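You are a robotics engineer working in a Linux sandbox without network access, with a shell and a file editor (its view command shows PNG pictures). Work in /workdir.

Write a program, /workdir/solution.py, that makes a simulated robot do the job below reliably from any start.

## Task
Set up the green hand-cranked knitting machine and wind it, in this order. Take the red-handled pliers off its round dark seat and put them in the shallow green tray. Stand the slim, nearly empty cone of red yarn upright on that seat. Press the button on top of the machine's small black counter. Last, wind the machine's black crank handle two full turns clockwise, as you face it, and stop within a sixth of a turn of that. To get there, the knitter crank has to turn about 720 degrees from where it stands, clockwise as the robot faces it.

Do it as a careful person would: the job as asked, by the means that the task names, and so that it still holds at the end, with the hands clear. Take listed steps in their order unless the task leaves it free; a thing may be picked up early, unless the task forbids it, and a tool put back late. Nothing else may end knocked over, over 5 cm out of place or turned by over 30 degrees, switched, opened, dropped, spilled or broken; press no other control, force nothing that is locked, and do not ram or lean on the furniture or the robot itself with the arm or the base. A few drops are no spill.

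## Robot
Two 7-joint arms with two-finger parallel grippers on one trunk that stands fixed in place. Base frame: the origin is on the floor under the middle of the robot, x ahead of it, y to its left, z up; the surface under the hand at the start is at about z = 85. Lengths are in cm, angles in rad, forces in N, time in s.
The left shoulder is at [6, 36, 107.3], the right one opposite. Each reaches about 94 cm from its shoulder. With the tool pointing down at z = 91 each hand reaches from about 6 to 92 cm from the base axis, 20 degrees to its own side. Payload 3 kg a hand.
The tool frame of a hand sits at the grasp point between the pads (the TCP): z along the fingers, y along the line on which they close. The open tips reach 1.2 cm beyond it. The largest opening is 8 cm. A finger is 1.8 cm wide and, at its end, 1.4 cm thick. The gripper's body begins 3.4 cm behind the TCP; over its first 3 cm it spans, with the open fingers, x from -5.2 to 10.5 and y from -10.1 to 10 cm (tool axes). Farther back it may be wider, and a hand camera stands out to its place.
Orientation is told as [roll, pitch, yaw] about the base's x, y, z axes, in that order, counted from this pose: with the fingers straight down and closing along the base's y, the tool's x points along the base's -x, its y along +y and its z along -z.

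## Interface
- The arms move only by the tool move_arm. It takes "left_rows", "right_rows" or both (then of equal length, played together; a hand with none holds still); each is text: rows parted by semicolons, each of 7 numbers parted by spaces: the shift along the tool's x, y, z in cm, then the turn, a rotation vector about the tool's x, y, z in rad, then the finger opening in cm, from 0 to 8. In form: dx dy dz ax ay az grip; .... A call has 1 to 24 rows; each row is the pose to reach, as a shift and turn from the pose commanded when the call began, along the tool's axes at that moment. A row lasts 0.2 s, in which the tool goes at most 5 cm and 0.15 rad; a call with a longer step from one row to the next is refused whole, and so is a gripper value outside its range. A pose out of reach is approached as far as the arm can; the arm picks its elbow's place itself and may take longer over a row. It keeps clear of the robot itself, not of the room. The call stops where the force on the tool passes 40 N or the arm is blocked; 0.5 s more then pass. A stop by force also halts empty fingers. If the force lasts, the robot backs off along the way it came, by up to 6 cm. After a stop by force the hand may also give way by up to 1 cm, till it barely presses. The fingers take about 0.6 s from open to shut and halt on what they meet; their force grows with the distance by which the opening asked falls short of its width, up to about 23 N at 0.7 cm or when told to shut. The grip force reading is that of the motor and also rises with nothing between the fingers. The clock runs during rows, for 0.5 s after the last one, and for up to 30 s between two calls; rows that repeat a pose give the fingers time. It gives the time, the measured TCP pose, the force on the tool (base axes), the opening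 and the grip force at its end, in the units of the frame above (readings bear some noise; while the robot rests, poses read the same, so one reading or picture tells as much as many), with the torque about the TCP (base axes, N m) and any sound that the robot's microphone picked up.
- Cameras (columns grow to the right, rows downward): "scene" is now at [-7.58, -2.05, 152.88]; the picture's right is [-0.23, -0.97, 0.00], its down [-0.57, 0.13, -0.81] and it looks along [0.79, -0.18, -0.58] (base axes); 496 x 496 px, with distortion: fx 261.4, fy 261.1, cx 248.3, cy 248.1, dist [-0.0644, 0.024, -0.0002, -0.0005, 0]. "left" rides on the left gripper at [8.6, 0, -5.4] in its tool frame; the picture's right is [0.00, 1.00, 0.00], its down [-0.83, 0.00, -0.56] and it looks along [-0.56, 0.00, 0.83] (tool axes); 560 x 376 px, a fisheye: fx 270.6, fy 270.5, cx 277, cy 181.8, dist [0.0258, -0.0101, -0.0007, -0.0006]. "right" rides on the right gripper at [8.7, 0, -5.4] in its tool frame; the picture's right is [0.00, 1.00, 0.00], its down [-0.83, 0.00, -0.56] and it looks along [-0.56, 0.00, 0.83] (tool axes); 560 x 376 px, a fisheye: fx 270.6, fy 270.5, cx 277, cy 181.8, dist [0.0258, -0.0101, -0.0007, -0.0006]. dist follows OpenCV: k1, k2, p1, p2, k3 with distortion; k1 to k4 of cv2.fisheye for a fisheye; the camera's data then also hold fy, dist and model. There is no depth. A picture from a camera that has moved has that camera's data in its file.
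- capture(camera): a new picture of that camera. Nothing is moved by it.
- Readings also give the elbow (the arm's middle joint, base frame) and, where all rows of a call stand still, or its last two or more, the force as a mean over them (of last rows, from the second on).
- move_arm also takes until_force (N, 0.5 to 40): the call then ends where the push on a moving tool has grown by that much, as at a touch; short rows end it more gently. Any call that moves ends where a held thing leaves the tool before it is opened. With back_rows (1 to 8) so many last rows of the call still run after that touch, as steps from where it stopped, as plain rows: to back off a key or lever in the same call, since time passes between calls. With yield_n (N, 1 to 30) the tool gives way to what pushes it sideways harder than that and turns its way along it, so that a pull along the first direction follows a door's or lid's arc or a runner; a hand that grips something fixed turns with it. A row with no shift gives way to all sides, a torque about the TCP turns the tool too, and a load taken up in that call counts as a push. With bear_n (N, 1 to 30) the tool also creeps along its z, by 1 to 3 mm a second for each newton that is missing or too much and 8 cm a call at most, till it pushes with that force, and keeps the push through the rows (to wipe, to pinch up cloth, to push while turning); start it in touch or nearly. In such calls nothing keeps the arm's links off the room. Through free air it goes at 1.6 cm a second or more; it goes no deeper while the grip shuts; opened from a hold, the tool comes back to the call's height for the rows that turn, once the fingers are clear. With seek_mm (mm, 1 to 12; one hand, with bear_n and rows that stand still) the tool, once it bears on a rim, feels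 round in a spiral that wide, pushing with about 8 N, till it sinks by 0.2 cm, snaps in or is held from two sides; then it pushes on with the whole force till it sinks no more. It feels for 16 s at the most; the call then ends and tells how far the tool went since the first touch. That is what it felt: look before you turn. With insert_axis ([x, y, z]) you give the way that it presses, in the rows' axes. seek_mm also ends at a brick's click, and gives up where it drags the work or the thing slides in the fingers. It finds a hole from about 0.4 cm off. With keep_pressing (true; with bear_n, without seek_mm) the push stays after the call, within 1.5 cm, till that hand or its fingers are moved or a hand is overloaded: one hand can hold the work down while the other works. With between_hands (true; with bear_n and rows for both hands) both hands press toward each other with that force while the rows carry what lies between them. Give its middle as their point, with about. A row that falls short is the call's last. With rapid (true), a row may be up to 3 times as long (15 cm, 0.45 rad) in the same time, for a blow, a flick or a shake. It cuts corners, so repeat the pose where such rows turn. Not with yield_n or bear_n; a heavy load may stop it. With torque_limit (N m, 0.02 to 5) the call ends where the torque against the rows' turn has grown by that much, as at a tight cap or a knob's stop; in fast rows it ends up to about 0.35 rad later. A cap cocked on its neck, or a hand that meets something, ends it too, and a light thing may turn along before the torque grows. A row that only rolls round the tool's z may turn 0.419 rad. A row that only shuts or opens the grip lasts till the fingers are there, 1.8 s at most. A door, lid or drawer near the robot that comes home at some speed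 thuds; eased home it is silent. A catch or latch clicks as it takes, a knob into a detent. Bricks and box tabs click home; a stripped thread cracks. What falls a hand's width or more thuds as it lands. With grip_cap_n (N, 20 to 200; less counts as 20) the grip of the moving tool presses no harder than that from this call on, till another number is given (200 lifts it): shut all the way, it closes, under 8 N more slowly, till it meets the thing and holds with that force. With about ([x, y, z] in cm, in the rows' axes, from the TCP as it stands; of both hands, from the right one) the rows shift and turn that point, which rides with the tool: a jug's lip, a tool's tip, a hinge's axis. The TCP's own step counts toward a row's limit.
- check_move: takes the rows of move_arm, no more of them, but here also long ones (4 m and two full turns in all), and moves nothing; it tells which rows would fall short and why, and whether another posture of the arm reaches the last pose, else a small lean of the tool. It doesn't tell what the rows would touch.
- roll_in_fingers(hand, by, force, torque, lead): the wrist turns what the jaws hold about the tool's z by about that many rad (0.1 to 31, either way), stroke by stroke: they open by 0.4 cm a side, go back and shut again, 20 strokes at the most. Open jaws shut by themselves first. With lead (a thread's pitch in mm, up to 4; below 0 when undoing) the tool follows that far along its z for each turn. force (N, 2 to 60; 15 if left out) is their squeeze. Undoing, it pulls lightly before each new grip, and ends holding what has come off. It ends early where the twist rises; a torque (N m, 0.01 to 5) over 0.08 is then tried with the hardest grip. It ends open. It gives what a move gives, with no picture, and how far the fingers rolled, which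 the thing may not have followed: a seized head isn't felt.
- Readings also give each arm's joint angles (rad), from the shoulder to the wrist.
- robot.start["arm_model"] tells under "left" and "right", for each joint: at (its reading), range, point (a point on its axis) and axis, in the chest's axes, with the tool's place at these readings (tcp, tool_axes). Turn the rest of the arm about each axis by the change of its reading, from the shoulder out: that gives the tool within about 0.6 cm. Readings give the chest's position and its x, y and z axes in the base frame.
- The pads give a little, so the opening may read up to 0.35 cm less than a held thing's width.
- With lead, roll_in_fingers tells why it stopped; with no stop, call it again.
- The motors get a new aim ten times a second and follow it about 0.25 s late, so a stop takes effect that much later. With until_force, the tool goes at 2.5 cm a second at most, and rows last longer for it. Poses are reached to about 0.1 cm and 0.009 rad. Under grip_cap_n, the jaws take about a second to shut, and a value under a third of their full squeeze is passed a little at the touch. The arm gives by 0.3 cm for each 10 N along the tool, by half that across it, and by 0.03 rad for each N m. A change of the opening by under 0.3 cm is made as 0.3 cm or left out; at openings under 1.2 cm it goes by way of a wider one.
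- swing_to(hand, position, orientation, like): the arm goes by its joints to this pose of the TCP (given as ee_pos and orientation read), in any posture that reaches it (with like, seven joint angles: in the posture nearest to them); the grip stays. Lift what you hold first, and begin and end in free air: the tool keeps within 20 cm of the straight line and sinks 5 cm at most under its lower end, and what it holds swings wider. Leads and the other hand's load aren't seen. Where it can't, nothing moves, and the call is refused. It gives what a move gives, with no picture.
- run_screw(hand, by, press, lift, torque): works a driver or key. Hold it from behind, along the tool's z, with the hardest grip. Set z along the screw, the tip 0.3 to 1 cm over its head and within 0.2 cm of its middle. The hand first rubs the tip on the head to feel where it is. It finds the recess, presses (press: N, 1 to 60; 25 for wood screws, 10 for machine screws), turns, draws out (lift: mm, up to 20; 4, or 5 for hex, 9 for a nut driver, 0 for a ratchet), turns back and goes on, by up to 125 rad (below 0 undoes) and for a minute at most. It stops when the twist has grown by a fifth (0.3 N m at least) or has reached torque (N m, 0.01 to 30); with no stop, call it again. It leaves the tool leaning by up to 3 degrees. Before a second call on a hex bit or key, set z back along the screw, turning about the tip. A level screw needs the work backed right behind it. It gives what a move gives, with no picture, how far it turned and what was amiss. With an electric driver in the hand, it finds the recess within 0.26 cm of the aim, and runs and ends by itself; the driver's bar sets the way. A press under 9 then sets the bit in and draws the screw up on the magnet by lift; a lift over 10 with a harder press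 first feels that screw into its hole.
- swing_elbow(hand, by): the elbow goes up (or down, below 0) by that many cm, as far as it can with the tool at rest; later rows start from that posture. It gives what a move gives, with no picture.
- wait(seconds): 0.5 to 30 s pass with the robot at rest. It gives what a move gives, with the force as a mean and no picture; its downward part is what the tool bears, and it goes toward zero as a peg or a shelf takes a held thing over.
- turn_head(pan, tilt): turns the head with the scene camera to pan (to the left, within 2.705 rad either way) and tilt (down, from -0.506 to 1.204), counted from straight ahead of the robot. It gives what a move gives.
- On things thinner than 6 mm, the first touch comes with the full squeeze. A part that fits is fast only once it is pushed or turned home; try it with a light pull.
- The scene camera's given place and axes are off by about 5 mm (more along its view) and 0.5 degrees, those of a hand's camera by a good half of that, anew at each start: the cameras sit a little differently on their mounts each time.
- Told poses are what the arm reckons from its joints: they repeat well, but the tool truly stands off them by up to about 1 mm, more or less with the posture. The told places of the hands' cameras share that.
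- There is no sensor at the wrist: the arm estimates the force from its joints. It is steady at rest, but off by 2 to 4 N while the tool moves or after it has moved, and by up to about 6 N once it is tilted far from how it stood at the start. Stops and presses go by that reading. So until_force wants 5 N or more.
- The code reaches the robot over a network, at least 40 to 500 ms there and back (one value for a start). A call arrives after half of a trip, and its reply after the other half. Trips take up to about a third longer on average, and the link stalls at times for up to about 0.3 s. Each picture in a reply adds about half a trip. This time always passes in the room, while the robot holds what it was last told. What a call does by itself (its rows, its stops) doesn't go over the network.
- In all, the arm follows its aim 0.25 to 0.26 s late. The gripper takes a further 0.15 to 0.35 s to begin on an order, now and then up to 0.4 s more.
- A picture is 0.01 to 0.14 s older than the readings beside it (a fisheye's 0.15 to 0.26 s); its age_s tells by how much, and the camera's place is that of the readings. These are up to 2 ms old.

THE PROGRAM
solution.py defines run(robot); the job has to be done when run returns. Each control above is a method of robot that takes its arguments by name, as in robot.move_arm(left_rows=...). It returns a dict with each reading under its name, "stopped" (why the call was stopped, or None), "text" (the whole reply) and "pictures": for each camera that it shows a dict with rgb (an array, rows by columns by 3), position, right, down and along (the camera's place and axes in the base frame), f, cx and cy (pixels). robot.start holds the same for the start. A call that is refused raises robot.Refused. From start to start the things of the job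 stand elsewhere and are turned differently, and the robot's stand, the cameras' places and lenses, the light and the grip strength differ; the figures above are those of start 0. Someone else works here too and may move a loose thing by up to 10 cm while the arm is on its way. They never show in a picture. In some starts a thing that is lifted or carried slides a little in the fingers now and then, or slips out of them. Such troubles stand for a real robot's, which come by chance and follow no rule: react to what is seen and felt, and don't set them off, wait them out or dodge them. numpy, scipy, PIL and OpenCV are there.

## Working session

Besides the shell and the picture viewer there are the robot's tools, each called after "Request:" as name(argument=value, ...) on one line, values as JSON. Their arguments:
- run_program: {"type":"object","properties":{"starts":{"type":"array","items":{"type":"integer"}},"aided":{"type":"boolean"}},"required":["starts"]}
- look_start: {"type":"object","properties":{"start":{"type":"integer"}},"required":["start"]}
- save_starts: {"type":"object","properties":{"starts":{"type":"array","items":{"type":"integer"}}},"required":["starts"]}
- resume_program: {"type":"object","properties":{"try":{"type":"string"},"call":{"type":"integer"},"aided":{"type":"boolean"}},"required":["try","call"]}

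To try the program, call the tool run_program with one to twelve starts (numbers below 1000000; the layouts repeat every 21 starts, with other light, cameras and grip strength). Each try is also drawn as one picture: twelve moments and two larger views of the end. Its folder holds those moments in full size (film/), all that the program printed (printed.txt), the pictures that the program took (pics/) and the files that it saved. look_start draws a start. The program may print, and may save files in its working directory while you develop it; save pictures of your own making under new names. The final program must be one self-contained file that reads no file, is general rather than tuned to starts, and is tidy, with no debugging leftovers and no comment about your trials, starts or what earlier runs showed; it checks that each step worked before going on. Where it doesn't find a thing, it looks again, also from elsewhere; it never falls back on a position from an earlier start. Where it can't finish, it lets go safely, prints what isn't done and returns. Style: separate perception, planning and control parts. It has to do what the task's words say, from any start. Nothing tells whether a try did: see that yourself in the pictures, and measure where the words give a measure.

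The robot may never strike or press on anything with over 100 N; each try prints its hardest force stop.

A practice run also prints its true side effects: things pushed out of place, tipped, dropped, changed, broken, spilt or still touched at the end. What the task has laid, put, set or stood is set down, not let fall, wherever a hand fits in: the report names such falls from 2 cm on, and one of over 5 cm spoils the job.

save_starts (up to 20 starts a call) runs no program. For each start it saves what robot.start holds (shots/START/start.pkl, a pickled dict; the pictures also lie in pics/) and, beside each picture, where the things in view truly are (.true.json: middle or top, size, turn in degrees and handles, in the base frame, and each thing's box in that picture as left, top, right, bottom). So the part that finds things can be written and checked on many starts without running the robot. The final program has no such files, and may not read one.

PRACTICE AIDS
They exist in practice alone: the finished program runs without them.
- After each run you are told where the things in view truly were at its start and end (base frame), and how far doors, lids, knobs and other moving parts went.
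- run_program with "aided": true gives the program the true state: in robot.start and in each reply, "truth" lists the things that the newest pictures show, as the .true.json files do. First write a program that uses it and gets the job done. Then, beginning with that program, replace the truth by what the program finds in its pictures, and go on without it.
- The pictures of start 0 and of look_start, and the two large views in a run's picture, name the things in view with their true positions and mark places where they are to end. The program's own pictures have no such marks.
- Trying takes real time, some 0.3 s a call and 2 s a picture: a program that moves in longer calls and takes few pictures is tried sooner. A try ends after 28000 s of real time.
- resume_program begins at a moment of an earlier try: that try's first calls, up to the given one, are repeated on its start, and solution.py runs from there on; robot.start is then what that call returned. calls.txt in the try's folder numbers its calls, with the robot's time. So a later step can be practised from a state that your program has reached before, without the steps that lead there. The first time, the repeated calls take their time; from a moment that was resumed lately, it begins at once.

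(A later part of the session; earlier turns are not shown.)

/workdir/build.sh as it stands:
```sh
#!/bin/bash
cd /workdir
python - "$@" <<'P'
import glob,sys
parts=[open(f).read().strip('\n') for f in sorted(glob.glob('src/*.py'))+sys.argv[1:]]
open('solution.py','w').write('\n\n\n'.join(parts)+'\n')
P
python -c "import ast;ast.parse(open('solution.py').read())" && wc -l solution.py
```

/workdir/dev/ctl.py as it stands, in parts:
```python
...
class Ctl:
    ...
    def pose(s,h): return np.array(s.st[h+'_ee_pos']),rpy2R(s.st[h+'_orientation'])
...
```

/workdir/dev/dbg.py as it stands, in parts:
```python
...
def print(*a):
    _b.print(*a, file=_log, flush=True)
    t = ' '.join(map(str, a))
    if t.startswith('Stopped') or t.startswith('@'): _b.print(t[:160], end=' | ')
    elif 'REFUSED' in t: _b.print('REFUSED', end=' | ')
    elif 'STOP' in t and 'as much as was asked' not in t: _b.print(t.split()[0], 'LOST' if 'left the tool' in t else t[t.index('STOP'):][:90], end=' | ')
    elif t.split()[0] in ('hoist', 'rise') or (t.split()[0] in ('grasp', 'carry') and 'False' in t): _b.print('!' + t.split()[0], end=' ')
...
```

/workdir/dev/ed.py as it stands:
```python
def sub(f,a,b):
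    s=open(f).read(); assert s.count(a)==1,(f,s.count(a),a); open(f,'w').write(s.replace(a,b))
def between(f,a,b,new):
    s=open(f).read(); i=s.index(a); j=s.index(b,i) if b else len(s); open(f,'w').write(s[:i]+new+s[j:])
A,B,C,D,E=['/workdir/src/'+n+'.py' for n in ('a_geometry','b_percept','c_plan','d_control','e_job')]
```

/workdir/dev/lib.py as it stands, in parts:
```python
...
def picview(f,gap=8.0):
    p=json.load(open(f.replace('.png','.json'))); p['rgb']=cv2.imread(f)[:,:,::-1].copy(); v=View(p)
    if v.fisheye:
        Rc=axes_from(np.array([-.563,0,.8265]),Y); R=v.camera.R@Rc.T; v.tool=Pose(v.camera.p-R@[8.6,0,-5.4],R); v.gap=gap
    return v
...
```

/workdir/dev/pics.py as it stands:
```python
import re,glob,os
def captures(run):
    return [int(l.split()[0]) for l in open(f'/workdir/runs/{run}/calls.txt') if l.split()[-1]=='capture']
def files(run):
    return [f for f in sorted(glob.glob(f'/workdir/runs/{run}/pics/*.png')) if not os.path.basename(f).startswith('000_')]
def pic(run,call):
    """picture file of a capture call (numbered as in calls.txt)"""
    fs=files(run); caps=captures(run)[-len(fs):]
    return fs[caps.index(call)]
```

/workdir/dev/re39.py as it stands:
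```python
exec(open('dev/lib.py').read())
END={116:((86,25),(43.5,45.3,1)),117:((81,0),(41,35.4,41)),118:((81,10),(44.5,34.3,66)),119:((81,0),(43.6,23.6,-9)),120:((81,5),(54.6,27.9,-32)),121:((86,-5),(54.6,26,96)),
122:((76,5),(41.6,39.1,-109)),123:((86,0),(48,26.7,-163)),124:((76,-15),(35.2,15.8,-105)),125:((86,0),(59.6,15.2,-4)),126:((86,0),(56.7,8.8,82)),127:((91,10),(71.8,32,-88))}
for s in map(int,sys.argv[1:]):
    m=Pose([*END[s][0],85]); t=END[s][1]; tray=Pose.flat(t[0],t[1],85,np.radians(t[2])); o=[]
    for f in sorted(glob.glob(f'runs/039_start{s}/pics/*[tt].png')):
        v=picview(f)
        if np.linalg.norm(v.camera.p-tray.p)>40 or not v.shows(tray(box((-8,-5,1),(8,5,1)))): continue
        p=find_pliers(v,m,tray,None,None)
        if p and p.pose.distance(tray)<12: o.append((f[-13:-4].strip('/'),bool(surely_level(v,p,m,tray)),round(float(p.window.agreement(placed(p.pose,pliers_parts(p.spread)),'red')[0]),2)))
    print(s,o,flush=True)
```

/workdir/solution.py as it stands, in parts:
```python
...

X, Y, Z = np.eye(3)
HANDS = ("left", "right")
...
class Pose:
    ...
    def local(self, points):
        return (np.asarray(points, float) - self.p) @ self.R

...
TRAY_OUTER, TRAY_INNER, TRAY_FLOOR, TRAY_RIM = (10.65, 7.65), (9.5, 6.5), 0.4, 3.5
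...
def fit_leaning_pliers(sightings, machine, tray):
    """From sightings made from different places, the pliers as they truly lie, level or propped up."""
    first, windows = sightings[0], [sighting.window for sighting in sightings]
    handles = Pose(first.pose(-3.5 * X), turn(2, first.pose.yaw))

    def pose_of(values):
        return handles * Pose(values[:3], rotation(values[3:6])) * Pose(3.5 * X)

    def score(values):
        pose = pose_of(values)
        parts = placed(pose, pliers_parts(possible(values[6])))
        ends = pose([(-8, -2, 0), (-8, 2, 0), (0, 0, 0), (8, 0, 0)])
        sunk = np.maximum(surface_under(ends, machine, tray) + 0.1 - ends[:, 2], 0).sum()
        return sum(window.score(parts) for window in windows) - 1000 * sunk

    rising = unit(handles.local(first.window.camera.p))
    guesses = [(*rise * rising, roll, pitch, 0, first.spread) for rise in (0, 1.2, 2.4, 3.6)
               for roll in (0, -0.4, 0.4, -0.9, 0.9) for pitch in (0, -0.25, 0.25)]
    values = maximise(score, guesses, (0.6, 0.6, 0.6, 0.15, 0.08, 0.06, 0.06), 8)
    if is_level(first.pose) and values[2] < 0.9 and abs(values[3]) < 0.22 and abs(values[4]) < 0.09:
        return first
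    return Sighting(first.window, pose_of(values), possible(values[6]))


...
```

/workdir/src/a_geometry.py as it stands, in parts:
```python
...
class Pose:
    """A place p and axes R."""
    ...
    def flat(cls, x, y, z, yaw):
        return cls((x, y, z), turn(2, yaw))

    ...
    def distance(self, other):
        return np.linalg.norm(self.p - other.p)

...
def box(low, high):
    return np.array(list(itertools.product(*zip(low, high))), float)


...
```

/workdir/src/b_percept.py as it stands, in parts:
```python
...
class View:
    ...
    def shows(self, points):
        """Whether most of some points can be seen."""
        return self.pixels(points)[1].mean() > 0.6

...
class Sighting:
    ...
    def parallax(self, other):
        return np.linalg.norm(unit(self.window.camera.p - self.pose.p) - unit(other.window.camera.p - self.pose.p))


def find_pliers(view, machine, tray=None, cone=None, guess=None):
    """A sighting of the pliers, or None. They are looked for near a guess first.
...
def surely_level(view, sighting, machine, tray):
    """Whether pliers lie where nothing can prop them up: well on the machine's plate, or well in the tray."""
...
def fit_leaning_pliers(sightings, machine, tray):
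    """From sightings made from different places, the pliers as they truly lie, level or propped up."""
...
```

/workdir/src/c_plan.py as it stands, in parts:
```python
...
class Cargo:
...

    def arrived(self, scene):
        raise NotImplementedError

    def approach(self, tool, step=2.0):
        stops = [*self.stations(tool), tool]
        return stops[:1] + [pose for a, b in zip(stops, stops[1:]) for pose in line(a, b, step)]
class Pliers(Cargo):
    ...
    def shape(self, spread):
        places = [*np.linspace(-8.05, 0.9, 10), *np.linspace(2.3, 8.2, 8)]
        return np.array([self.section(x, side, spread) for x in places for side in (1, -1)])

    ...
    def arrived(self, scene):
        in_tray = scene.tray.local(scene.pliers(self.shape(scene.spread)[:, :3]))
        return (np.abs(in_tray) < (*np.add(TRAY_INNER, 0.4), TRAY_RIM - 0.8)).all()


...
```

Request:
run_program(starts=[8,16,6,13], aided=true)

```text
start 8: the program ran to its end; ended at 416 s after 250 calls; force stops 0; side effects: none; picture: runs/040_start8/film.png
truly, at the start (base frame, cm): pliers middle [78.7, -20.3, 87.9], turned -79.0 degrees; passed sample tray top [43.7, 0.2, 85.4], turned -52.0 degrees; nearly empty cone middle [50.3, -23.1, 93.7], turned -64.0 degrees; knitter supply seat top [81.0, -20.0, 87.1], turned -90.0 degrees; knitter zero button middle [69.0, -33.5, 91.6], slid to -0.0 (shut 0.0, open 0.4); knitter crank middle [62.8, -47.0, 99.0], turned to 0.0 degrees (shut 0.0, open 360.0); wax ring middle [39.0, -32.8, 85.8], turned 90.0 degrees; passed sample tray middle [43.7, 0.2, 86.7], turned -52.0 degrees
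truly, at the end (base frame, cm): pliers middle [43.7, 1.2, 86.2], turned -76.0 degrees; passed sample tray top [44.3, 2.1, 85.4], turned -49.0 degrees; nearly empty cone middle [50.3, -23.1, 93.7], turned -64.0 degrees; knitter supply seat top [81.0, -20.0, 87.1], turned -90.0 degrees; knitter zero button middle [69.0, -33.5, 91.6], slid to -0.0 (shut 0.0, open 0.4); knitter crank middle [62.8, -47.0, 99.0], turned to 0.0 degrees (shut 0.0, open 360.0); yarn cone middle [44.0, 72.0, 93.7], turned -99.0 degrees
truly, parts that move: knitter zero button slides from 0 (shut) to 4 (open) mm: -0 at the start, -0 to -0 on the way, -0 at the end; knitter crank turns from 0 (shut) to 360 (open) degrees: 0 at the start, 0 to 0 on the way, 0 at the end; hand winder platter turns from 0 (shut) to 360 (open) degrees: 0 at the start, 0 to 0 on the way, 0 at the end; hand winder crank turns from 0 (shut) to 360 (open) degrees: 0 at the start, 0 to 0 on the way, 0 at the end; guides drawer slides from 0 (shut) to 360 (open) mm: 0 at the start, 0 to 0 on the way, 0 at the end; knitter cam ring turns from 0 (shut) to 360 (open) degrees: 0 at the start, 0 to 0 on the way, 0 at the end
#24 LOST | !carry @n60 at [-6.  3.  3.] t13 tray 0.2/0 | @ok C-5h~12 t1 tray 0.2/0 | @n98 at [-8. -3.  3.] t16 tray 0.1/0 | !grasp !grasp @ok C-0~4 C-1h~8 S6 C1~4 t1 tray 1.5/3 | @n185 at [-8. -8.  4.] t3 tray 0.1/0 | @ok C0~4 t1 tray 0.9/0 | @n222 at [-5. -4.  3.] t22 tray 0.0/0 | @ok C-6h~12 t1 tray 0.7/1 |

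start 16: the program ran to its end; ended at 349 s after 203 calls; force stops 0; side effects: none; picture: runs/040_start16/film.png
truly, at the start (base frame, cm): pliers middle [86.8, -4.9, 87.9], turned 90.0 degrees; passed sample tray top [53.7, 26.3, 85.4], turned 96.0 degrees; nearly empty cone middle [56.7, -13.9, 93.7], turned 72.0 degrees; knitter supply seat top [86.0, -5.0, 87.1], turned -90.0 degrees; knitter zero button middle [74.0, -18.5, 91.6], slid to -0.0 (shut 0.0, open 0.4); knitter crank middle [67.8, -32.0, 99.0], turned to 0.0 degrees (shut 0.0, open 360.0); knitter cam ring middle [87.0, -32.1, 110.3], turned to 0.0 degrees (shut 0.0, open 360.0); wax ring middle [44.0, -6.4, 85.8], turned 90.0 degrees; passed sample tray middle [53.7, 26.3, 86.7], turned 96.0 degrees
truly, at the end (base frame, cm): pliers middle [55.5, 27.1, 87.5], turned -74.0 degrees; passed sample tray top [53.9, 29.2, 85.4], turned 83.0 degrees; nearly empty cone middle [56.7, -13.9, 93.7], turned 72.0 degrees; knitter supply seat top [86.0, -5.0, 87.1], turned -90.0 degrees; knitter zero button middle [74.0, -18.5, 91.6], slid to -0.0 (shut 0.0, open 0.4); knitter crank middle [67.8, -32.0, 99.0], turned to 0.0 degrees (shut 0.0, open 360.0)
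truly, parts that move: knitter zero button slides from 0 (shut) to 4 (open) mm: -0 at the start, -0 to -0 on the way, -0 at the end; knitter crank turns from 0 (shut) to 360 (open) degrees: 0 at the start, 0 to 0 on the way, 0 at the end; knitter cam ring turns from 0 (shut) to 360 (open) degrees: 0 at the start, 0 to 0 on the way, 0 at the end; hand winder crank turns from 0 (shut) to 360 (open) degrees: 0 at the start, 0 to 0 on the way, 0 at the end; guides drawer slides from 0 (shut) to 360 (open) mm: 0 at the start, 0 to 0 on the way, 0 at the end; hand winder platter turns from 0 (shut) to 360 (open) degrees: 0 at the start, 0 to 0 on the way, 0 at the end
@n61 at [-5. -5.  4.] t25 tray 0.0/0 | @ok C-5h~12 t1 tray 0.6/1 | #95 LOST | @n99 at [0. 2. 1.] t1 tray 0.2/1 | @ok C0 t1 tray 0.1/0 | @n137 at [-8. -4.  4.] t6 tray 0.1/0 | @ok C-0~4 t1 tray 1.0/1 | @n174 at [-14.  -0.   2.] t54 tray 0.6/4 | @ok C-5h~12 t10 tray 3.0/8 |

start 6: the program ran to its end; ended at 399 s after 244 calls; force stops 0; side effects: pliers tipped; picture: runs/040_start6/film.png
truly, at the start (base frame, cm): pliers middle [79.7, -1.1, 87.9], turned 105.0 degrees; passed sample tray top [46.3, 16.1, 85.4], turned 88.0 degrees; nearly empty cone middle [60.8, -6.8, 93.7], turned 94.0 degrees; knitter supply seat top [81.0, 0.0, 87.1], turned -90.0 degrees; knitter zero button middle [69.0, -13.5, 91.6], slid to -0.0 (shut 0.0, open 0.4); knitter crank middle [62.8, -27.0, 99.0], turned to 0.0 degrees (shut 0.0, open 360.0); knitter cam ring middle [82.0, -27.2, 110.3], turned to 0.0 degrees (shut 0.0, open 360.0); passed sample tray middle [46.3, 16.1, 86.7], turned 88.0 degrees; wax ring middle [39.0, -24.8, 85.8], turned 90.0 degrees
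truly, at the end (base frame, cm): pliers middle [47.5, 16.1, 86.2], turned -54.0 degrees; passed sample tray top [45.7, 16.4, 85.4], turned 100.0 degrees; nearly empty cone middle [60.8, -6.8, 93.7], turned 94.0 degrees; knitter supply seat top [81.0, 0.0, 87.1], turned -90.0 degrees; knitter zero button middle [69.0, -13.5, 91.6], slid to -0.0 (shut 0.0, open 0.4); knitter crank middle [62.8, -27.0, 99.0], turned to 0.0 degrees (shut 0.0, open 360.0); hand winder crank middle [56.7, 50.5, 90.2], turned to 0.0 degrees (shut 0.0, open 360.0); hand winder platter middle [68.0, 50.5, 98.7], turned to 0.0 degrees (shut 0.0, open 360.0)
truly, parts that move: knitter zero button slides from 0 (shut) to 4 (open) mm: -0 at the start, -0 to -0 on the way, -0 at the end; knitter crank turns from 0 (shut) to 360 (open) degrees: 0 at the start, 0 to 0 on the way, 0 at the end; knitter cam ring turns from 0 (shut) to 360 (open) degrees: 0 at the start, 0 to 0 on the way, 0 at the end; hand winder crank turns from 0 (shut) to 360 (open) degrees: 0 at the start, 0 to 0 on the way, 0 at the end; hand winder platter turns from 0 (shut) to 360 (open) degrees: 0 at the start, 0 to 0 on the way, 0 at the end; guides drawer slides from 0 (shut) to 360 (open) mm: 0 at the start, 0 to 0 on the way, 0 at the end
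@n47 at [ 1. -5.  3.] t49 tray 0.0/0 | @ok C-5h~12 t11 tray 2.2/6 | @n91 at [-3. -4.  3.] t16 tray 0.4/0 | @ok C0~4 t1 tray 0.8/1 | @n128 at [ -3. -10.   3.] t24 tray 0.1/1 | !grasp @ok C-5h~12 C-3h~12 t1 tray 0.2/1 | #173 LOST | @n179 at [-11.  -9.   2.] t47 tray 1.9/6 | #194 LOST | !grasp @ok C-2h~12 C0 t179 tray 0.7/1 |

start 13: the program ran to its end; ended at 512 s after 262 calls; force stops 0; side effects: none; picture: runs/040_start13/film.png
truly, at the start (base frame, cm): pliers middle [80.7, 11.8, 87.9], turned -88.0 degrees; passed sample tray top [44.5, 34.2, 85.4], turned 66.0 degrees; nearly empty cone middle [48.4, -9.0, 93.7], turned -117.0 degrees; knitter supply seat top [81.0, 10.0, 87.1], turned -90.0 degrees; knitter zero button middle [69.0, -3.5, 91.6], slid to -0.0 (shut 0.0, open 0.4); knitter crank middle [62.8, -17.0, 99.0], turned to 0.0 degrees (shut 0.0, open 360.0); passed sample tray middle [44.5, 34.2, 86.7], turned 66.0 degrees; knitter cam ring middle [82.0, -17.1, 110.3], turned to 0.0 degrees (shut 0.0, open 360.0); wax ring middle [39.0, -15.1, 85.8], turned 90.0 degrees; hand winder platter middle [68.0, 60.5, 98.7], turned to 0.0 degrees (shut 0.0, open 360.0)
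truly, at the end (base frame, cm): pliers middle [44.4, 32.1, 86.2], turned -95.0 degrees; passed sample tray top [45.1, 32.3, 85.4], turned 57.0 degrees; nearly empty cone middle [48.4, -9.0, 93.7], turned -117.0 degrees; knitter supply seat top [81.0, 10.0, 87.1], turned -90.0 degrees; knitter zero button middle [69.0, -3.5, 91.6], slid to -0.0 (shut 0.0, open 0.4); knitter crank middle [62.8, -17.0, 99.0], turned to 0.0 degrees (shut 0.0, open 360.0); hand winder crank middle [56.7, 60.5, 90.2], turned to 0.0 degrees (shut 0.0, open 360.0)
truly, parts that move: knitter zero button slides from 0 (shut) to 4 (open) mm: -0 at the start, -0 to -0 on the way, -0 at the end; knitter crank turns from 0 (shut) to 360 (open) degrees: 0 at the start, 0 to 0 on the way, 0 at the end; knitter cam ring turns from 0 (shut) to 360 (open) degrees: 0 at the start, 0 to 0 on the way, 0 at the end; hand winder platter turns from 0 (shut) to 360 (open) degrees: 0 at the start, 0 to 0 on the way, 0 at the end; hand winder crank turns from 0 (shut) to 360 (open) degrees: 0 at the start, 0 to 0 on the way, 0 at the end; guides drawer slides from 0 (shut) to 360 (open) mm: 0 at the start, 0 to 0 on the way, 0 at the end
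@n47 at [-4. -4.  3.] t15 tray 0.1/0 | @ok C0~4 t1 tray 0.2/0 | @n88 at [ -3. -11.   3.] t20 tray 0.6/0 | @ok C0~4 t1 tray 0.2/1 | @n129 at [-3. -5.  3.] t32 tray 0.3/0 | !rise @ok C0~4 C0~4 S7 C0 t1 tray 2.7/11 | @n222 at [-1. -7.  4.] t2 tray 0.3/0 | @ok C-2~8 C0~4 t1 tray 0.7/1 |
```

```bash
cd /workdir && grep -n -B22 "@ok C-5h~12 t10" runs/040_start16/log.txt | cut -c1-170; echo; grep -n -B22 "@ok C-5h~12 t11" runs/040_start6/log.txt | cut -c1-170; cat dev/show.py
```

```text
329-      true pliers [54.1, 25.6, 99.2] -55.0 54
330-tray_unmoved  -> True (0.0s)
331-   #192 move_arm l n=16 t=332.7 p=[54.59, 32.59, 90.4] o=[-0.002, -0.014, -1.245] F=[-0.8, 0.0, -1.6] gap=1.33/43.3 STOP stopped in row 14 (left hand): the force on t
332-   #193 move_arm l n=24 t=333.8 p=[54.63, 32.56, 90.36] o=[0.0, -0.008, -1.243] F=[-2.2, 0.6, 0.4] gap=1.33/43.1 STOP stopped in row 3 (left hand): the force on the t
333-land_pliers left   -> True (0.1s)
334-carry left pliers  -> True (0.1s)
335-   #194 move_arm l n=2 t=335.2 p=[54.64, 32.57, 90.36] o=[0.003, 0.0, -1.242] F=[-1.3, 1.7, -0.9] gap=2.83/0.2
336-   #195 move_arm l n=6 t=337.1 p=[54.67, 32.6, 102.39] o=[-0.002, 0.002, -1.243] F=[-1.2, 0.5, -0.6] gap=2.83/0.1
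337-   #196 move_arm l n=2 t=338.9 p=[54.65, 32.59, 102.38] o=[-0.002, 0.002, -1.243] F=[-0.1, 0.2, -0.1] gap=8.0/0.0
338-let_go left pliers  -> None (0.0s)
339-   #197 capture left
340-      true pliers [55.5, 27.1, 87.5] -74.0 10
341-      true passed sample tray [53.9, 29.2, 86.7] 83.0 0
342-spot pliers False [56.79 26.6  86.2 ] rpy [  0.   0. -73.] spread 0.02
343-   #198 swing_to l n=1 t=341.6 p=[51.69, 27.08, 105.47] o=[0.005, 0.52, -0.19] F=[-1.4, -1.2, 0.4] gap=8.0/0.1 q=[ 1.3   0.23 -1.18  1.94  0.15  1.63 -0.15] d=0.04
344-   #199 capture left
345-spot tray True [53.7  29.48 85.  ] rpy [ 0.  0. 83.] 
346-search tray -> None (0.4s)
347-   #200 swing_to l n=1 t=343.5 p=[56.03, 26.65, 106.65] o=[0.003, 0.522, -0.183] F=[-1.8, 0.7, 0.2] gap=8.0/0.0 q=[ 1.18  0.47 -1.17  1.74  0.3   1.75 -0.28] d=0.02
348-   #201 capture left
349-spot pliers True [56.43 27.37 86.68] rpy [ 10.  -5. -73.] spread 0.02
350-search pliers -> None (1.0s)
351:@ok C-5h~12 t10 tray 3.0/8

112-tray_unmoved  -> True (0.0s)
113-   #67 move_arm l n=16 t=115.0 p=[46.62, 10.94, 91.62] o=[0.066, -0.003, -2.066] F=[2.4, 2.6, -1.9] gap=1.33/40.9 STOP stopped in row 14 (left hand): the force on the
114-   #68 move_arm l n=24 t=116.4 p=[46.57, 11.0, 91.4] o=[0.071, 0.004, -2.067] F=[1.1, 2.6, -2.5] gap=1.33/40.9 STOP stopped in row 4 (left hand): the force on the too
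115-   #69 move_arm l n=24 t=117.7 p=[46.57, 11.03, 91.28] o=[0.077, 0.002, -2.061] F=[2.3, 2.5, -1.7] gap=1.33/41.3 STOP stopped in row 4 (left hand): the force on the t
116-land_pliers left   -> True (0.1s)
117-carry left pliers  -> True (0.2s)
118-   #70 move_arm l n=2 t=119.1 p=[46.58, 10.98, 91.27] o=[0.068, -0.002, -2.063] F=[2.1, 1.6, -0.1] gap=2.83/0.0
119-   #71 move_arm l n=6 t=121.0 p=[46.23, 11.23, 103.33] o=[0.072, -0.003, -2.063] F=[0.3, 1.1, -1.4] gap=2.83/0.0
120-   #72 move_arm l n=2 t=122.6 p=[46.22, 11.22, 103.26] o=[0.072, -0.003, -2.063] F=[0.5, 0.6, -0.9] gap=8.0/0.1
121-let_go left pliers  -> None (0.0s)
122-   #73 capture left
123-      true pliers [49.3, 16.2, 87.5] 60.0 11
124-      true passed sample tray [47.4, 14.1, 86.7] 94.0 0
125-spot pliers False [48.94 16.81 86.2 ] rpy [ 0.  0. 59.] spread 0.00
126-   #74 swing_to l n=1 t=126.4 p=[45.64, 16.79, 105.48] o=[0.001, 0.524, -0.447] F=[-1.2, 1.3, 0.0] gap=8.0/0.0 q=[-0.25  0.03  0.71  2.04 -0.02  1.6   0.02] d=0.06
127-   #75 capture left
128-spot tray True [47.39 14.34 85.  ] rpy [ 0.  0. 94.] 
129-search tray -> None (0.4s)
130-   #76 swing_to l n=1 t=128.1 p=[48.21, 17.13, 106.68] o=[0.004, 0.522, -0.417] F=[0.1, 2.0, 1.0] gap=8.0/0.0 q=[-0.41  0.12  0.86  1.94 -0.07  1.65  0.07] d=0.06
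131-   #77 capture left
132-spot pliers True [49.01 16.71 86.4 ] rpy [-3. -6. 59.] spread 0.01
133-search pliers -> None (0.9s)
134:@ok C-5h~12 t11 tray 2.2/6
import sys; sys.path.insert(0,'/workdir/dev')
from pics import pic
import cv2, numpy as np
run=sys.argv[1]; ims=[cv2.resize(cv2.imread(pic(run,int(c))),(700,470)) for c in sys.argv[2:]]
if len(ims)%2 and len(ims)>1: ims.append(ims[0]*0)
cv2.imwrite('/tmp/show.png', ims[0] if len(ims)==1 else np.vstack([np.hstack(ims[i:i+2]) for i in range(0,len(ims),2)]))
```

```bash
cd /workdir && cat dev/pics.py; python - <<'P'
import sys; sys.path.insert(0,'/workdir/dev')
from pics import pic
import cv2, numpy as np
ims=[cv2.resize(cv2.imread(pic(r,c)),(700,470)) for r,c in (('040_start16',197),('040_start16',201),('040_start6',73),('040_start6',77))]
cv2.imwrite('/tmp/show.png',np.vstack([np.hstack(ims[:2]),np.hstack(ims[2:])]))
P
```

```text
import re,glob,os
def captures(run):
    return [int(l.split()[0]) for l in open(f'/workdir/runs/{run}/calls.txt') if l.split()[-1]=='capture']
def files(run):
    return [f for f in sorted(glob.glob(f'/workdir/runs/{run}/pics/*.png')) if not os.path.basename(f).startswith('000_')]
def pic(run,call):
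    """picture file of a capture call (numbered as in calls.txt)"""
    fs=files(run); caps=captures(run)[-len(fs):]
    return fs[caps.index(call)]
```

View /tmp/show.png

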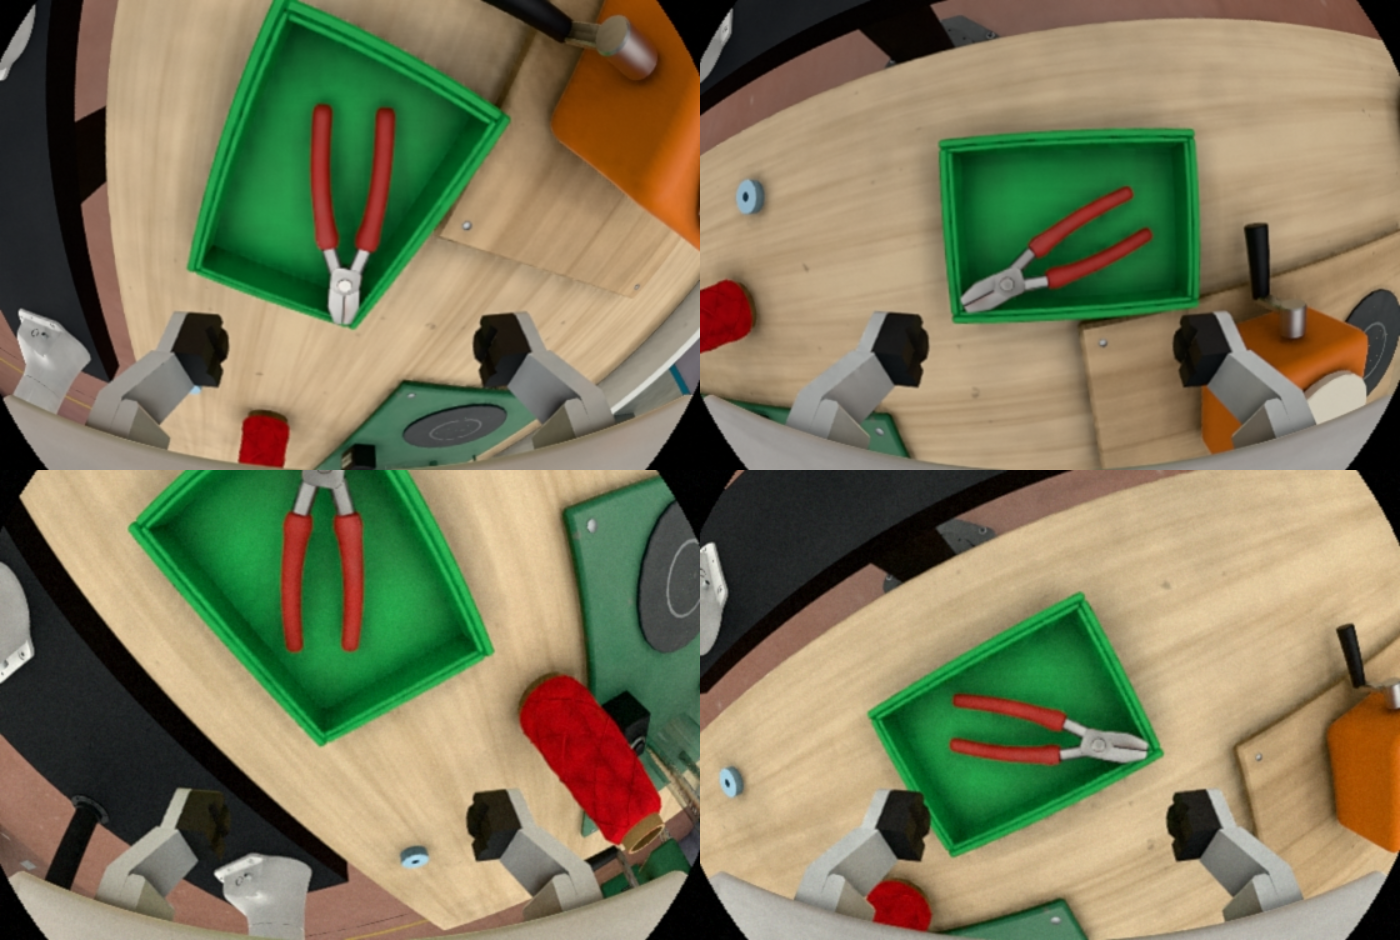

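```bash
cd /workdir && cat > dev/re40.py <<'P'
exec(open('dev/lib.py').read()); sys.path.insert(0,'dev'); from pics import pic; import re
SEAT={8:(81,-20),16:(86,-5),6:(81,0),13:(81,10)}
for s in map(int,sys.argv[1:]):
    run=f'040_start{s}'; m=Pose([*SEAT[s],85]); T={}; caps=[]
    for l in open(f'runs/{run}/log.txt'):
        if (k:=re.match(r'\s+#(\d+) capture (\w+)',l)): caps.append((int(k[1]),k[2],dict(T)))
        elif (k:=re.match(r'\s+true (.*) (\[.*\]) (\S+) (\S+)',l)): T[k[1]]=(eval(k[2]),float(k[3]),float(k[4])); caps[-1][2].update(T)
    stat={}
    for n,c,T in caps:
        if c=='scene' or 'passed sample tray' not in T: continue
        t=T['passed sample tray']; tray=Pose.flat(*t[0][:2],85,np.radians(t[1])); p=T['pliers']
        if np.linalg.norm(np.array(p[0])-tray.p)>14 or p[0][2]>90: continue
        v=picview(pic(run,n)); f=find_pliers(v,m,tray,None,None)
        ok=bool(f and surely_level(v,f,m,tray)); flat=p[0][2]<86.4
        stat.setdefault(('flat' if flat else 'propped',ok),[]).append(n)
    print(s,{k:(len(x),x if k in(('flat',False),('propped',True)) else '') for k,x in stat.items()},flush=True)
P
cat > dev/re41.py <<'P'
exec(open('dev/re39.py').read().split('for s in')[0])
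for s in map(int,sys.argv[1:]):
    m=Pose([*END[s][0],85]); t=END[s][1]; tray=Pose.flat(t[0],t[1],85,np.radians(t[2])); S=[]
    for f in sorted(glob.glob(f'runs/039_start{s}/pics/*[tt].png')):
        v=picview(f)
        if np.linalg.norm(v.camera.p-tray.p)>40 or not v.shows(tray(box((-8,-5,1),(8,5,1)))): continue
        p=find_pliers(v,m,tray,None,None)
        if p and p.pose.distance(tray)<12 and surely_level(v,p,m,tray): S.append(p)
        if len(S)==3: break
    lv=is_level; is_level=lambda p:False
    f=fit_leaning_pliers([S[2],S[0]],m,tray); is_level=lv
    print(s,round(S[2].parallax(S[0]),2),f.pose.p[2].round(2),f.pose.R[2,:2].round(3).tolist(),flush=True)
P
(OMP_NUM_THREADS=1 sh -c "python dev/re40.py 8 16; python dev/re41.py 116 117 118 119 120 121" > /tmp/a.txt 2>&1 & OMP_NUM_THREADS=1 sh -c "python dev/re40.py 6 13; python dev/re41.py 122 123 124 125 126 127" > /tmp/b.txt 2>&1; wait); cat /tmp/a.txt /tmp/b.txt
```

```text
8 {('flat', True): (12, ''), ('flat', False): (1, [51]), ('propped', False): (36, '')}
16 {('flat', True): (14, ''), ('flat', False): (3, [52, 123, 126]), ('propped', False): (18, '')}
116 0.7 85.9 [-0.0, 0.197]
117 0.45 85.54 [-0.005, 0.031]
118 0.57 85.69 [0.01, 0.025]
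119 0.71 85.92 [-0.0, 0.126]
120 0.09 85.57 [-0.01, 0.036]
121 0.19 87.29 [0.038, -0.065]
6 {('flat', True): (9, ''), ('propped', False): (32, ''), ('flat', False): (1, [170])}
13 {('flat', True): (12, ''), ('propped', False): (36, ''), ('flat', False): (1, [79])}
122 0.66 86.06 [0.035, 0.095]
123 0.19 85.64 [-0.01, 0.023]
124 0.59 85.59 [-0.003, 0.031]
125 0.41 85.83 [-0.01, 0.194]
126 0.2 87.14 [0.07, 0.111]
127 0.2 85.58 [-0.01, -0.022]
```

```bash
cd /workdir && python - <<'P'
exec(open('dev/ed.py').read())
sub(C,'''    def arrived(self, scene):
        in_tray = scene.tray.local(scene.pliers(self.shape(scene.spread)[:, :3]))
        return (np.abs(in_tray) < (*np.add(TRAY_INNER, 0.4), TRAY_RIM - 0.8)).all()
''','''    def arrived(self, scene):
        """Within the tray's walls, under its rim, and with neither end caught up on a wall."""
        in_tray = scene.tray.local(scene.pliers(self.shape(scene.spread)[:, :3]))
        return (np.abs(in_tray) < (*np.add(TRAY_INNER, 0.4), TRAY_RIM - 0.8)).all() and abs(scene.pliers.R[2, 0]) < 0.08
''')
sub(B,"abs(values[4]) < 0.09","abs(values[4]) < 0.08")
sub(A,"X, Y, Z = np.eye(3)","X, _, Z = np.eye(3)")
P
./build.sh && awk 'length>120' solution.py | wc -l; grep -nw "Y" solution.py; grep -n -i -E "truth|open\(|pickle|imwrite|debug|dbg|trial" solution.py; md5sum solution.py; cp solution.py old/solution_041.py; cp -r src old/src_041; sed -n 455,810p src/c_plan.py
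```

```text
2130 solution.py
0
297774d4916e52b0ff22889ef67a1711  solution.py

class Planner:
    """Plans for one arm, from the posture it is in. Later attempts at a step vary their choices."""

    def __init__(self, arm, posture, scene, other_arm, attempt=0):
        self.arm, self.posture, self.scene, self.other_arm = arm, posture, scene, other_arm
        self.random, self.variety = np.random.default_rng(attempt), 0.3 * attempt

    def room(self, *without):
        return Room(self.scene, self.other_arm, without)

    def outward(self, point):
        return bearing(point - self.arm.shoulder)

    def self_clearance(self, q):
        """Gap between the wrist or hand and the robot's own arm base, upper arm and head post."""
        links = self.arm.links(q)
        ends = carried(np.array([(0, 0, -4, 11), (0, 0, -22, 10)]), *links[-1])
        base = np.hypot(*np.moveaxis(ends[..., :2] - self.arm.shoulder[:2], -1, 0))
        base = np.hypot(base, np.maximum(ends[..., 2] - self.arm.shoulder[2], 0)) - 12
        upper = np.linalg.norm(ends[..., :3] - (links[2][0] + 16 * links[2][1][..., 2])[..., None, :], axis=-1) - 9
        limbs = self.arm.spheres(q, HAND_SPHERES[-12:])
        post = np.hypot(limbs[..., 0] + 8, limbs[..., 1]) - limbs[..., 3] - 10
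        return np.minimum((np.minimum(base, upper) - ends[..., 3]).min(-1), post.min(-1))

    def best_start(self, room, path, starts=None, least_gap=2.0):
        """Cost and posture in which to begin a path so that the arm can follow it freely, or None."""
        if starts is None:
            starts = self.arm.postures(path[0])
            if not len(starts) or not len(self.arm.postures(path[-1])):
                return None
            starts = starts[room.clearance(self.arm.spheres(starts)) > 2]
            starts = starts[np.argsort(self.posture_cost(starts))[:60]]
            starts = starts[::max(1, len(starts) // 20)]
        if not len(starts):
            return None
        trail, good = self.arm.follow(starts, path)
        if not good.any():
            return None
        trail = trail[::-2][::-1, good]
        gap = np.minimum(room.clearance(self.arm.spheres(trail)), self.self_clearance(trail) + least_gap).min(0)
        cost = (self.posture_cost(starts[good]) + 0.3 * np.maximum(7 - gap, 0)
                + 4 * np.maximum(0.4 - self.arm.slack(trail).min(0), 0) + self.variety * self.random.random())
        cost[gap < least_gap] = np.inf
        return (cost.min(), starts[good][cost.argmin()]) if np.isfinite(cost.min()) else None

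    def can_follow(self, path, *without):
        """Whether the arm gets along a path from its present posture."""
        return self.best_start(self.room(*without), path, self.posture[None], 1.0) is not None

    def posture_cost(self, q):
        """Low for postures near the present one with the elbow up."""
        elbow = self.arm.links(q)[3][0][..., 2] - self.arm.shoulder[2]
        return (0.25 * np.abs(q - self.posture) @ JOINT_COST + 0.03 * np.maximum(15 - elbow, 0)
                + 0.3 * np.maximum(np.abs(q[..., [0, 2, 4]]) - 1.3, 0).sum(-1))

    def hand_fits(self, room, path, gap, body=0.3, fingers=0.05):
        return (room.clearance(along(path, HAND_SPHERES)).min() > body
                and room.clearance(along(path, finger_spheres(gap))).min() > fingers)

    def withdrawn(self, q, inward, up):
        """A posture with its hand drawn toward the shoulder and lifted, if the arm can do that."""
        tool = self.arm.tool(q)
        way = up * Z - inward * turn(2, self.outward(tool.p)) @ X
        trail, good = self.arm.follow(q[None], line(tool, tool.moved(way), 4.0))
        return trail[-1, 0] if good[0] else q

    def swing(self, goal, gap, load=None, without=()):
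        """Postures that lead to a goal by straight joint moves through free air, or None."""
        room, start = self.room(*without), self.posture
        extra = np.vstack([HAND_SPHERES, finger_spheres(gap)] + ([] if load is None else [load]))

        def margin(q):
            hand = self.arm.links(q)[-1][0]
            in_bounds = np.minimum(hand - WORK_SPACE[0], WORK_SPACE[1] - hand).min(-1)
            gaps = room.clearance(self.arm.spheres(q, extra)), self.self_clearance(q) + 4, in_bounds
            return np.minimum.reduce(gaps)

        ends = np.array([start, goal])
        wanted = 3.5 - 2 * self.variety
        at_ends = np.minimum(margin(ends) - 0.7, wanted)

        def free(a, b):
            q = np.linspace(a, b, int(np.abs(b - a).max() / 0.04) + 2)
            away = np.abs(q[:, None] - ends).max(-1)
            return (margin(q) > np.minimum((at_ends + 6 * away).min(1), wanted)).all()

        if free(start, goal):
            return [goal]
        options = []
        for inward, up in ((8, 10), (18, 18)):
            near = [self.withdrawn(q, inward, up) for q in ends]
            far = [self.withdrawn(q, 8, 14) for q in near]
            options += [near[1:], near[:1], near, [far[1], near[1]], [near[0], far[0]]]
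        for count, spread in ((1, 0.2), (1, 0.5), (2, 0.3), (2, 0.8)):
            batch = []
            for _ in range(60):
                shares = np.sort(self.random.random(count))[:, None]
                vias = start + shares * (goal - start) + self.random.normal(0, spread, (count, 7))
                vias[:, 1] -= self.random.random(count) * 0.9 * np.sign(vias[:, 1] + 0.8)
                batch.append(list(np.clip(vias, self.arm.low + 0.15, self.arm.high - 0.15)))
            options += sorted(batch, key=lambda v: (np.abs(np.diff([start, *v, goal], axis=0)) @ JOINT_COST).sum())
        for vias in options:
            stops = [start, *vias, goal]
            if (margin(np.array(stops))[1:-1] > wanted).all() and all(free(a, b) for a, b in zip(stops, stops[1:])):
                return stops[1:]
        return None

    def viewpoints(self, target, distance):
        """(cost, posture) pairs from which the hand's camera has a free view of a point, best first."""
        room, found = self.room(), []
        for side, slant, over in itertools.product((0, -0.6, 0.6, -1.3, 1.3), (0.2, 0.45, 0.7, 0.95), (True, False)):
            sight = turn(2, self.outward(target) + side) @ turn(1, -slant) @ -Z
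            axes = aimed(self.outward(target) + side, slant + (0.72 if over else -0.72), over)
            eye = target - distance * sight
            pose = Pose(eye - axes @ CAMERA_PLACE, axes)
            if (self.hand_fits(room, [pose], OPEN, 5, 5)
                    and room.clearance(beads(eye, target - 11 * sight, 8, 3.5)) > 0
                    and (start := self.best_start(room, [pose]))):
                found.append((start[0] + 1.5 * slant + 0.4 * abs(side), start[1]))
        return sorted(found, key=lambda option: option[0])

    def visit(self, cargo, tool, gap, room, spare=0.05):
        """Cost and posture for coming at a tool pose from its standoff, or None."""
        path = cargo.approach(tool)
        if not len(self.arm.postures(tool)) or not self.hand_fits(room, path, gap, fingers=spare):
            return None
        return self.best_start(room, path)

    def carries(self, cargo, grip, start, end):
        """Ways to carry a thing from one tool pose to another, low and short ones first.

        Each is three legs: up, across, down. Ways that pass the standing cone closely come last.
        """
        room, cone = self.room(cargo.name), self.scene.cone
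        load = np.vstack([grip.load, finger_spheres(grip.release)])
        rising = start.R @ end.R.T @ Z
        righting = unit(np.cross(rising, Z)) * np.arccos(np.clip(rising[2], -1, 1))
        spin = rotvec(end.R @ (rotation(righting) @ start.R).T)[2]
        middle = (start.p + end.p) / 2
        inward = unit((self.arm.shoulder - middle) * (1, 1, 0))
        vias = [middle] + [middle + reach * turn(2, angle) @ inward
                           for reach in (8, 16, 26) for angle in np.arange(0, 6.2, np.pi / 4)]
        options = []
        for via, angle in itertools.product(vias, (spin, spin - np.copysign(2 * np.pi, spin))):
            if abs(angle) > 4.4:
                continue
            length = np.linalg.norm(via - start.p) + np.linalg.norm(end.p - via)
            shares = np.linspace(0, 1, int(max(length / 2.0, (abs(angle) + np.linalg.norm(righting)) / 0.09)) + 2)
            axes = turn(2, shares * angle) @ rotation(shares[:, None] * righting) @ start.R
            bend = (0, np.clip(np.linalg.norm(via - start.p) / max(length, 1e-3), 0.01, 0.99), 1)
            places = np.column_stack([np.interp(shares, bend, c) for c in zip(start.p, via, end.p)])
            hanging = carried(load, np.zeros_like(places), axes)
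            places[:, 2] = room.floor + SEAT_TOP + grip.sag - (hanging[..., 2] - hanging[..., 3]).min(1)
            swept = carried(np.vstack([load, HAND_SPHERES]), places, axes)
            berth = np.inf if cargo is CONE else np.hypot(*(swept[..., :2] - cone(8 * Z)[:2]).T).min()
            options += [(length + 6 * height + 10 * abs(angle) + 4 * np.clip(10 - berth, 0, 5),
                         places + height * Z, axes) for height in cargo.heights]
        for _, places, axes in sorted(options, key=lambda option: option[0]):
            if (room.clearance(carried(load, places, axes)).min() < 1.0
                    or room.clearance(carried(HAND_SPHERES, places, axes)).min() < 1.5):
                continue
            across = [Pose(p, R) for p, R in zip(places, axes)]
            up, down = line(start, across[0], 1.5), line(across[-1], end, 1.5)
            if room.clearance(along(up + down, HAND_SPHERES)).min() > 0.2:
                yield up, across[1:], down

    def landings(self, cargo, grip, start):
        """(cost, tool pose, posture) in which a grip can set a thing down at one of its goals, best first."""
        room, found = self.room(cargo.name), []
        for cost, goal in cargo.goals(self.scene, grip):
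            tool = goal * grip.hold
            if visit := self.visit(cargo, tool, grip.release, room):
                found.append((cost + visit[0] + 0.3 * start.angle(tool), tool, visit[1]))
        return sorted(found, key=lambda landing: landing[0])

    def picks(self, cargo, spare, count=25):
        """The best (cost, posture, grip) for taking a thing; room beside the fingers counts."""
        pose, room, free_room, found = getattr(self.scene, cargo.name), self.room(), self.room(cargo.name), []
        costs, grips = zip(*cargo.grips(self.scene))
        fingers = np.vstack([along([pose * grip.reach], finger_spheres(grip.opening)) for grip in grips])
        costs = np.array(costs) + 8 * np.maximum(0.75 - room.clearance(fingers + (0, 0, 0.6, 0)), 0)
        costs[room.clearance(fingers) < spare] = np.inf
        for i in np.argsort(costs):
            if np.isinf(costs[i]) or (len(found) >= count and costs[i] > min(pick[0] for pick in found)):
                break
            grip, tool = grips[i], pose * grips[i].reach
            if (free_room.clearance(along([tool], grip.stroke))[0] > spare
                    and (visit := self.visit(cargo, tool, grip.opening, room, spare))):
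                found.append((costs[i] + visit[0], visit[1], grip))
        return sorted(found, key=lambda pick: pick[0])[:count]

    def transfer(self, cargo, spare=0.05):
        """The best pick from which a thing can be brought to a goal: (cost, posture, grip), or None.

        The fingers keep some room to spare; with less than none they may brush what lies beside it.
        """
        pose, free_room = getattr(self.scene, cargo.name), self.room(cargo.name)
        by_swing, tries = None, 0
        for cost, posture, grip in self.picks(cargo, spare):
            tool = pose * grip.reach
            for end_cost, end, _ in self.landings(cargo, grip, tool)[:4]:
                by_swing = by_swing or (cost + end_cost + 5, posture, grip)
                for up, across, down in itertools.islice(self.carries(cargo, grip, tool, end), 0, 12, 4):
                    if start := self.best_start(free_room, cargo.approach(tool) + up + across + down):
                        return cost + end_cost, start[1], grip
                    tries += 1
            if tries > 40:
                break
        return by_swing

    def delivery(self, cargo, grip, start):
        """The way from the present pose to a goal with the thing in hand, as its three legs, or None."""
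        for _, end, _ in self.landings(cargo, grip, start)[:8]:
            for up, across, down in itertools.islice(self.carries(cargo, grip, start, end), 16):
                if self.can_follow(up + across + down, cargo.name):
                    return up, across, down
        return None

    def shift(self, cargo):
        """Move a thing to where it can be picked: (cost, posture, grip, path in the tool's axes), or None.

        It is slid there, unless it is propped up on something; then it is lifted.
        """
        pose, room, free_room = getattr(self.scene, cargo.name), self.room(), self.room(cargo.name)
        pinches = cargo.pinches(self.scene, self.arm.shoulder)
        for cost, grip in sorted(pinches, key=lambda option: option[0] + self.variety * self.random.random()):
            pinch, load = pose * grip.reach, grip.load
            if (gap_between(load, HAND_SPHERES) < 0.15 or not self.hand_fits(room, [pinch], grip.opening)
                    or gap_between(replace(grip, hold=grip.reach).load, finger_spheres(grip.opening)) < 0.3
                    or free_room.clearance(along([pinch], grip.stroke))[0] < 0 or not len(self.arm.postures(pinch))):
                continue
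            approach = cargo.approach(pinch, 1.0)
            if not self.hand_fits(room, approach, grip.opening) or not self.best_start(free_room, approach):
                continue
            lift = (TRAY_RIM + 1.5 + grip.sag) * cargo.propped(self.scene) * Z
            for end in self.shift_ends(cargo, pinch, grip, free_room):
                up = line(pinch, pinch.moved(lift), 1.0) if lift.any() else []
                way = up + line(pinch.moved(lift), end.moved(lift), 1.0, 0.06)
                whole = [pinch, *way, end.moved(0.4 * lift)]
                gaps = free_room.clearance(along(whole, load) + (0, 0, 1.5, 0.5))
                if (gaps.min() > min(gaps[0] - 0.1, 0.3) and self.hand_fits(free_room, whole, grip.opening)
                        and (start := self.best_start(free_room, approach + way))):
                    return cost + start[0], start[1], grip, [pinch.inverse() * pose for pose in way]
        return None

    def shift_ends(self, cargo, pinch, grip, room):
        """Tool poses that leave a pinched thing clearly easier to take, and well on the bench, best first."""
        def hardship(tool):
            pose = tool * grip.hold.inverse()
            overhang = FRONT_STRIP_X - self.scene.machine.local(pose(grip.shape[:, :3]))[:, 0].min()
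            return cargo.hardship(pose, self.scene, self.arm.shoulder, room) + 0.5 * max(overhang, 0)

        axes = cargo.righting(self.scene) @ pinch.R
        ends = [Pose(pinch.p - pull * turn(2, self.outward(pinch.p) + swerve) @ X, turn(2, twist) @ axes)
                for pull in cargo.pulls(self.scene) for swerve in np.arange(-3, 3.1, 0.5)
                for twist in (0, 0.35, -0.35, 0.7, -0.7)]
        bar = hardship(pinch) - 1
        options = [(hardship(end) + 0.5 * end.angle(pinch), end) for end in ends]
        return [end for cost, end in sorted(options, key=lambda option: option[0]) if cost < bar][:40]

    def press(self, button):
        """The shut fingers over the button: (cost, posture, pose with their tip on it), or None."""
        room, options = self.room("button"), []
        for heading, pitch, over in itertools.product(np.arange(-3, 3.2, 0.5), (0, 0.15, 0.3, 0.45), (True, False)):
            axes = aimed(self.outward(button) + heading, pitch, over)
            low_edge = -np.sign(axes[2, 0]) * min(4 * pitch, 0.7)
            tool = Pose(button - axes @ (low_edge, 0, FINGER_REACH), axes)
            path = [tool.moved(9 * Z), *line(tool.moved(9 * Z), tool)]
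            spare = room.clearance(along(path, HAND_SPHERES)).min()
            if spare > 1.5 and (start := self.best_start(room, path)):
                options.append((start[0] + 4 * pitch + 0.5 * max(3.5 - spare, 0), start[1], tool))
        return min(options, key=lambda option: option[0], default=None)

    def winding(self, angle, span):
        """How to hold the hand for winding on from an angle: (cost, posture, fork), or None."""
        room, options = self.room("crank"), []
        holds = [(3 * abs(droop - 0.3) + 3 * abs(swivel), droop, swivel)
                 for droop in (0.2, 0.35, 0.5, 0.62) for swivel in (0, -0.2, 0.2, -0.4, 0.4)]
        for cost, droop, swivel in sorted(holds):
            if options and min(option[0] for option in options) < cost + 1.5:
                break
            fork = Fork(self.scene.machine, droop, swivel)
            path = [fork.waiting(angle), *fork.entry(angle)]
            for start, end in fork.strokes(angle, angle + span):
                path += fork.reset(path[-1], start, end) + fork.stroke(start, end)
            path += fork.exit(path[-1])
            if self.hand_fits(room, path, Fork.GAP, 1.3, 1.3) and (start := self.best_start(room, path)):
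                options.append((cost + start[0], start[1], fork))
        return min(options, key=lambda option: option[0], default=None)


@dataclass(frozen=True)
class Fork:
    """The open fingers round the crank's handle.

    The handle does not spin on its pin, so it is held loosely and the hand rolls with it, one pad
    always pushing square on. Twice a turn, with the handle at one side, the hand rolls back.
    """
    machine: Pose
    droop: float
    swivel: float
    GAP, DEPTH = 6.0, 1.7

    def at(self, angle, roll=0.0):
        """The tool centred on the handle."""
        axes = aimed(self.swivel, np.pi / 2 - self.droop, True) @ turn(2, roll)
        return self.machine * Pose(handle_point(angle, HANDLE_END + self.DEPTH), axes)

    def pushing(self, angle, roll):
        """The tool with its trailing pad against the handle."""
        tool = self.at(angle, roll)
        ahead = tool.R[:, 1] * np.sign(tool.R[:, 1] @ self.machine.R @ (0, np.cos(angle), np.sin(angle)))
        slope = ahead @ self.machine.R[:, 0]
        upright_share = np.sqrt(1 - slope ** 2)
        bulk = max(self.DEPTH * slope + HANDLE_RADIUS * upright_share,
                   (HANDLE_RADIUS - FINGER_REACH * slope) / upright_share)
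        return tool.moved((self.GAP / 2 - bulk) * ahead)

    def waiting(self, angle):
        return self.at(angle).moved(self.machine.R @ (-5.5, 0, 3))

    def entry(self, angle):
        return line(self.waiting(angle), self.at(angle), 1.0)

    def exit(self, tool):
        angle = crank_angle(self.machine.local(tool.p))
        return line(tool, self.at(angle)) + line(self.at(angle), self.waiting(angle))

    @staticmethod
    def strokes(angle, goal):
        sides = np.pi * (np.arange(np.floor(angle / np.pi), goal / np.pi + 1) + 0.5)
        stops = [angle, *sides[(sides > angle + 0.4) & (sides < goal - 0.4)], goal]
        return list(zip(stops, stops[1:]))

    @staticmethod
    def level_angle(start, end):
        """The angle of a stroke at which the camera is on top."""
        return np.pi * np.round((start + end) / 2 / np.pi)

    def reset(self, tool, start, end):
        """Roll back round the resting handle, to where a stroke begins."""
        level, ready = self.at(start), self.at(start, start - self.level_angle(start, end))
        return line(tool, level, turn_step=0.13) + line(level, ready, turn_step=0.13)

    def stroke(self, start, end):
        """Push the handle from one angle to another, then centre the fingers on it again."""
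        level = self.level_angle(start, end)
        angles = np.linspace(start, end, int((end - start) / 0.11) + 2)
        path = [self.pushing(angle, angle - level) for angle in (start, *angles, end)]
        return path + line(path[-1], self.at(end, end - level), 1.0)
```

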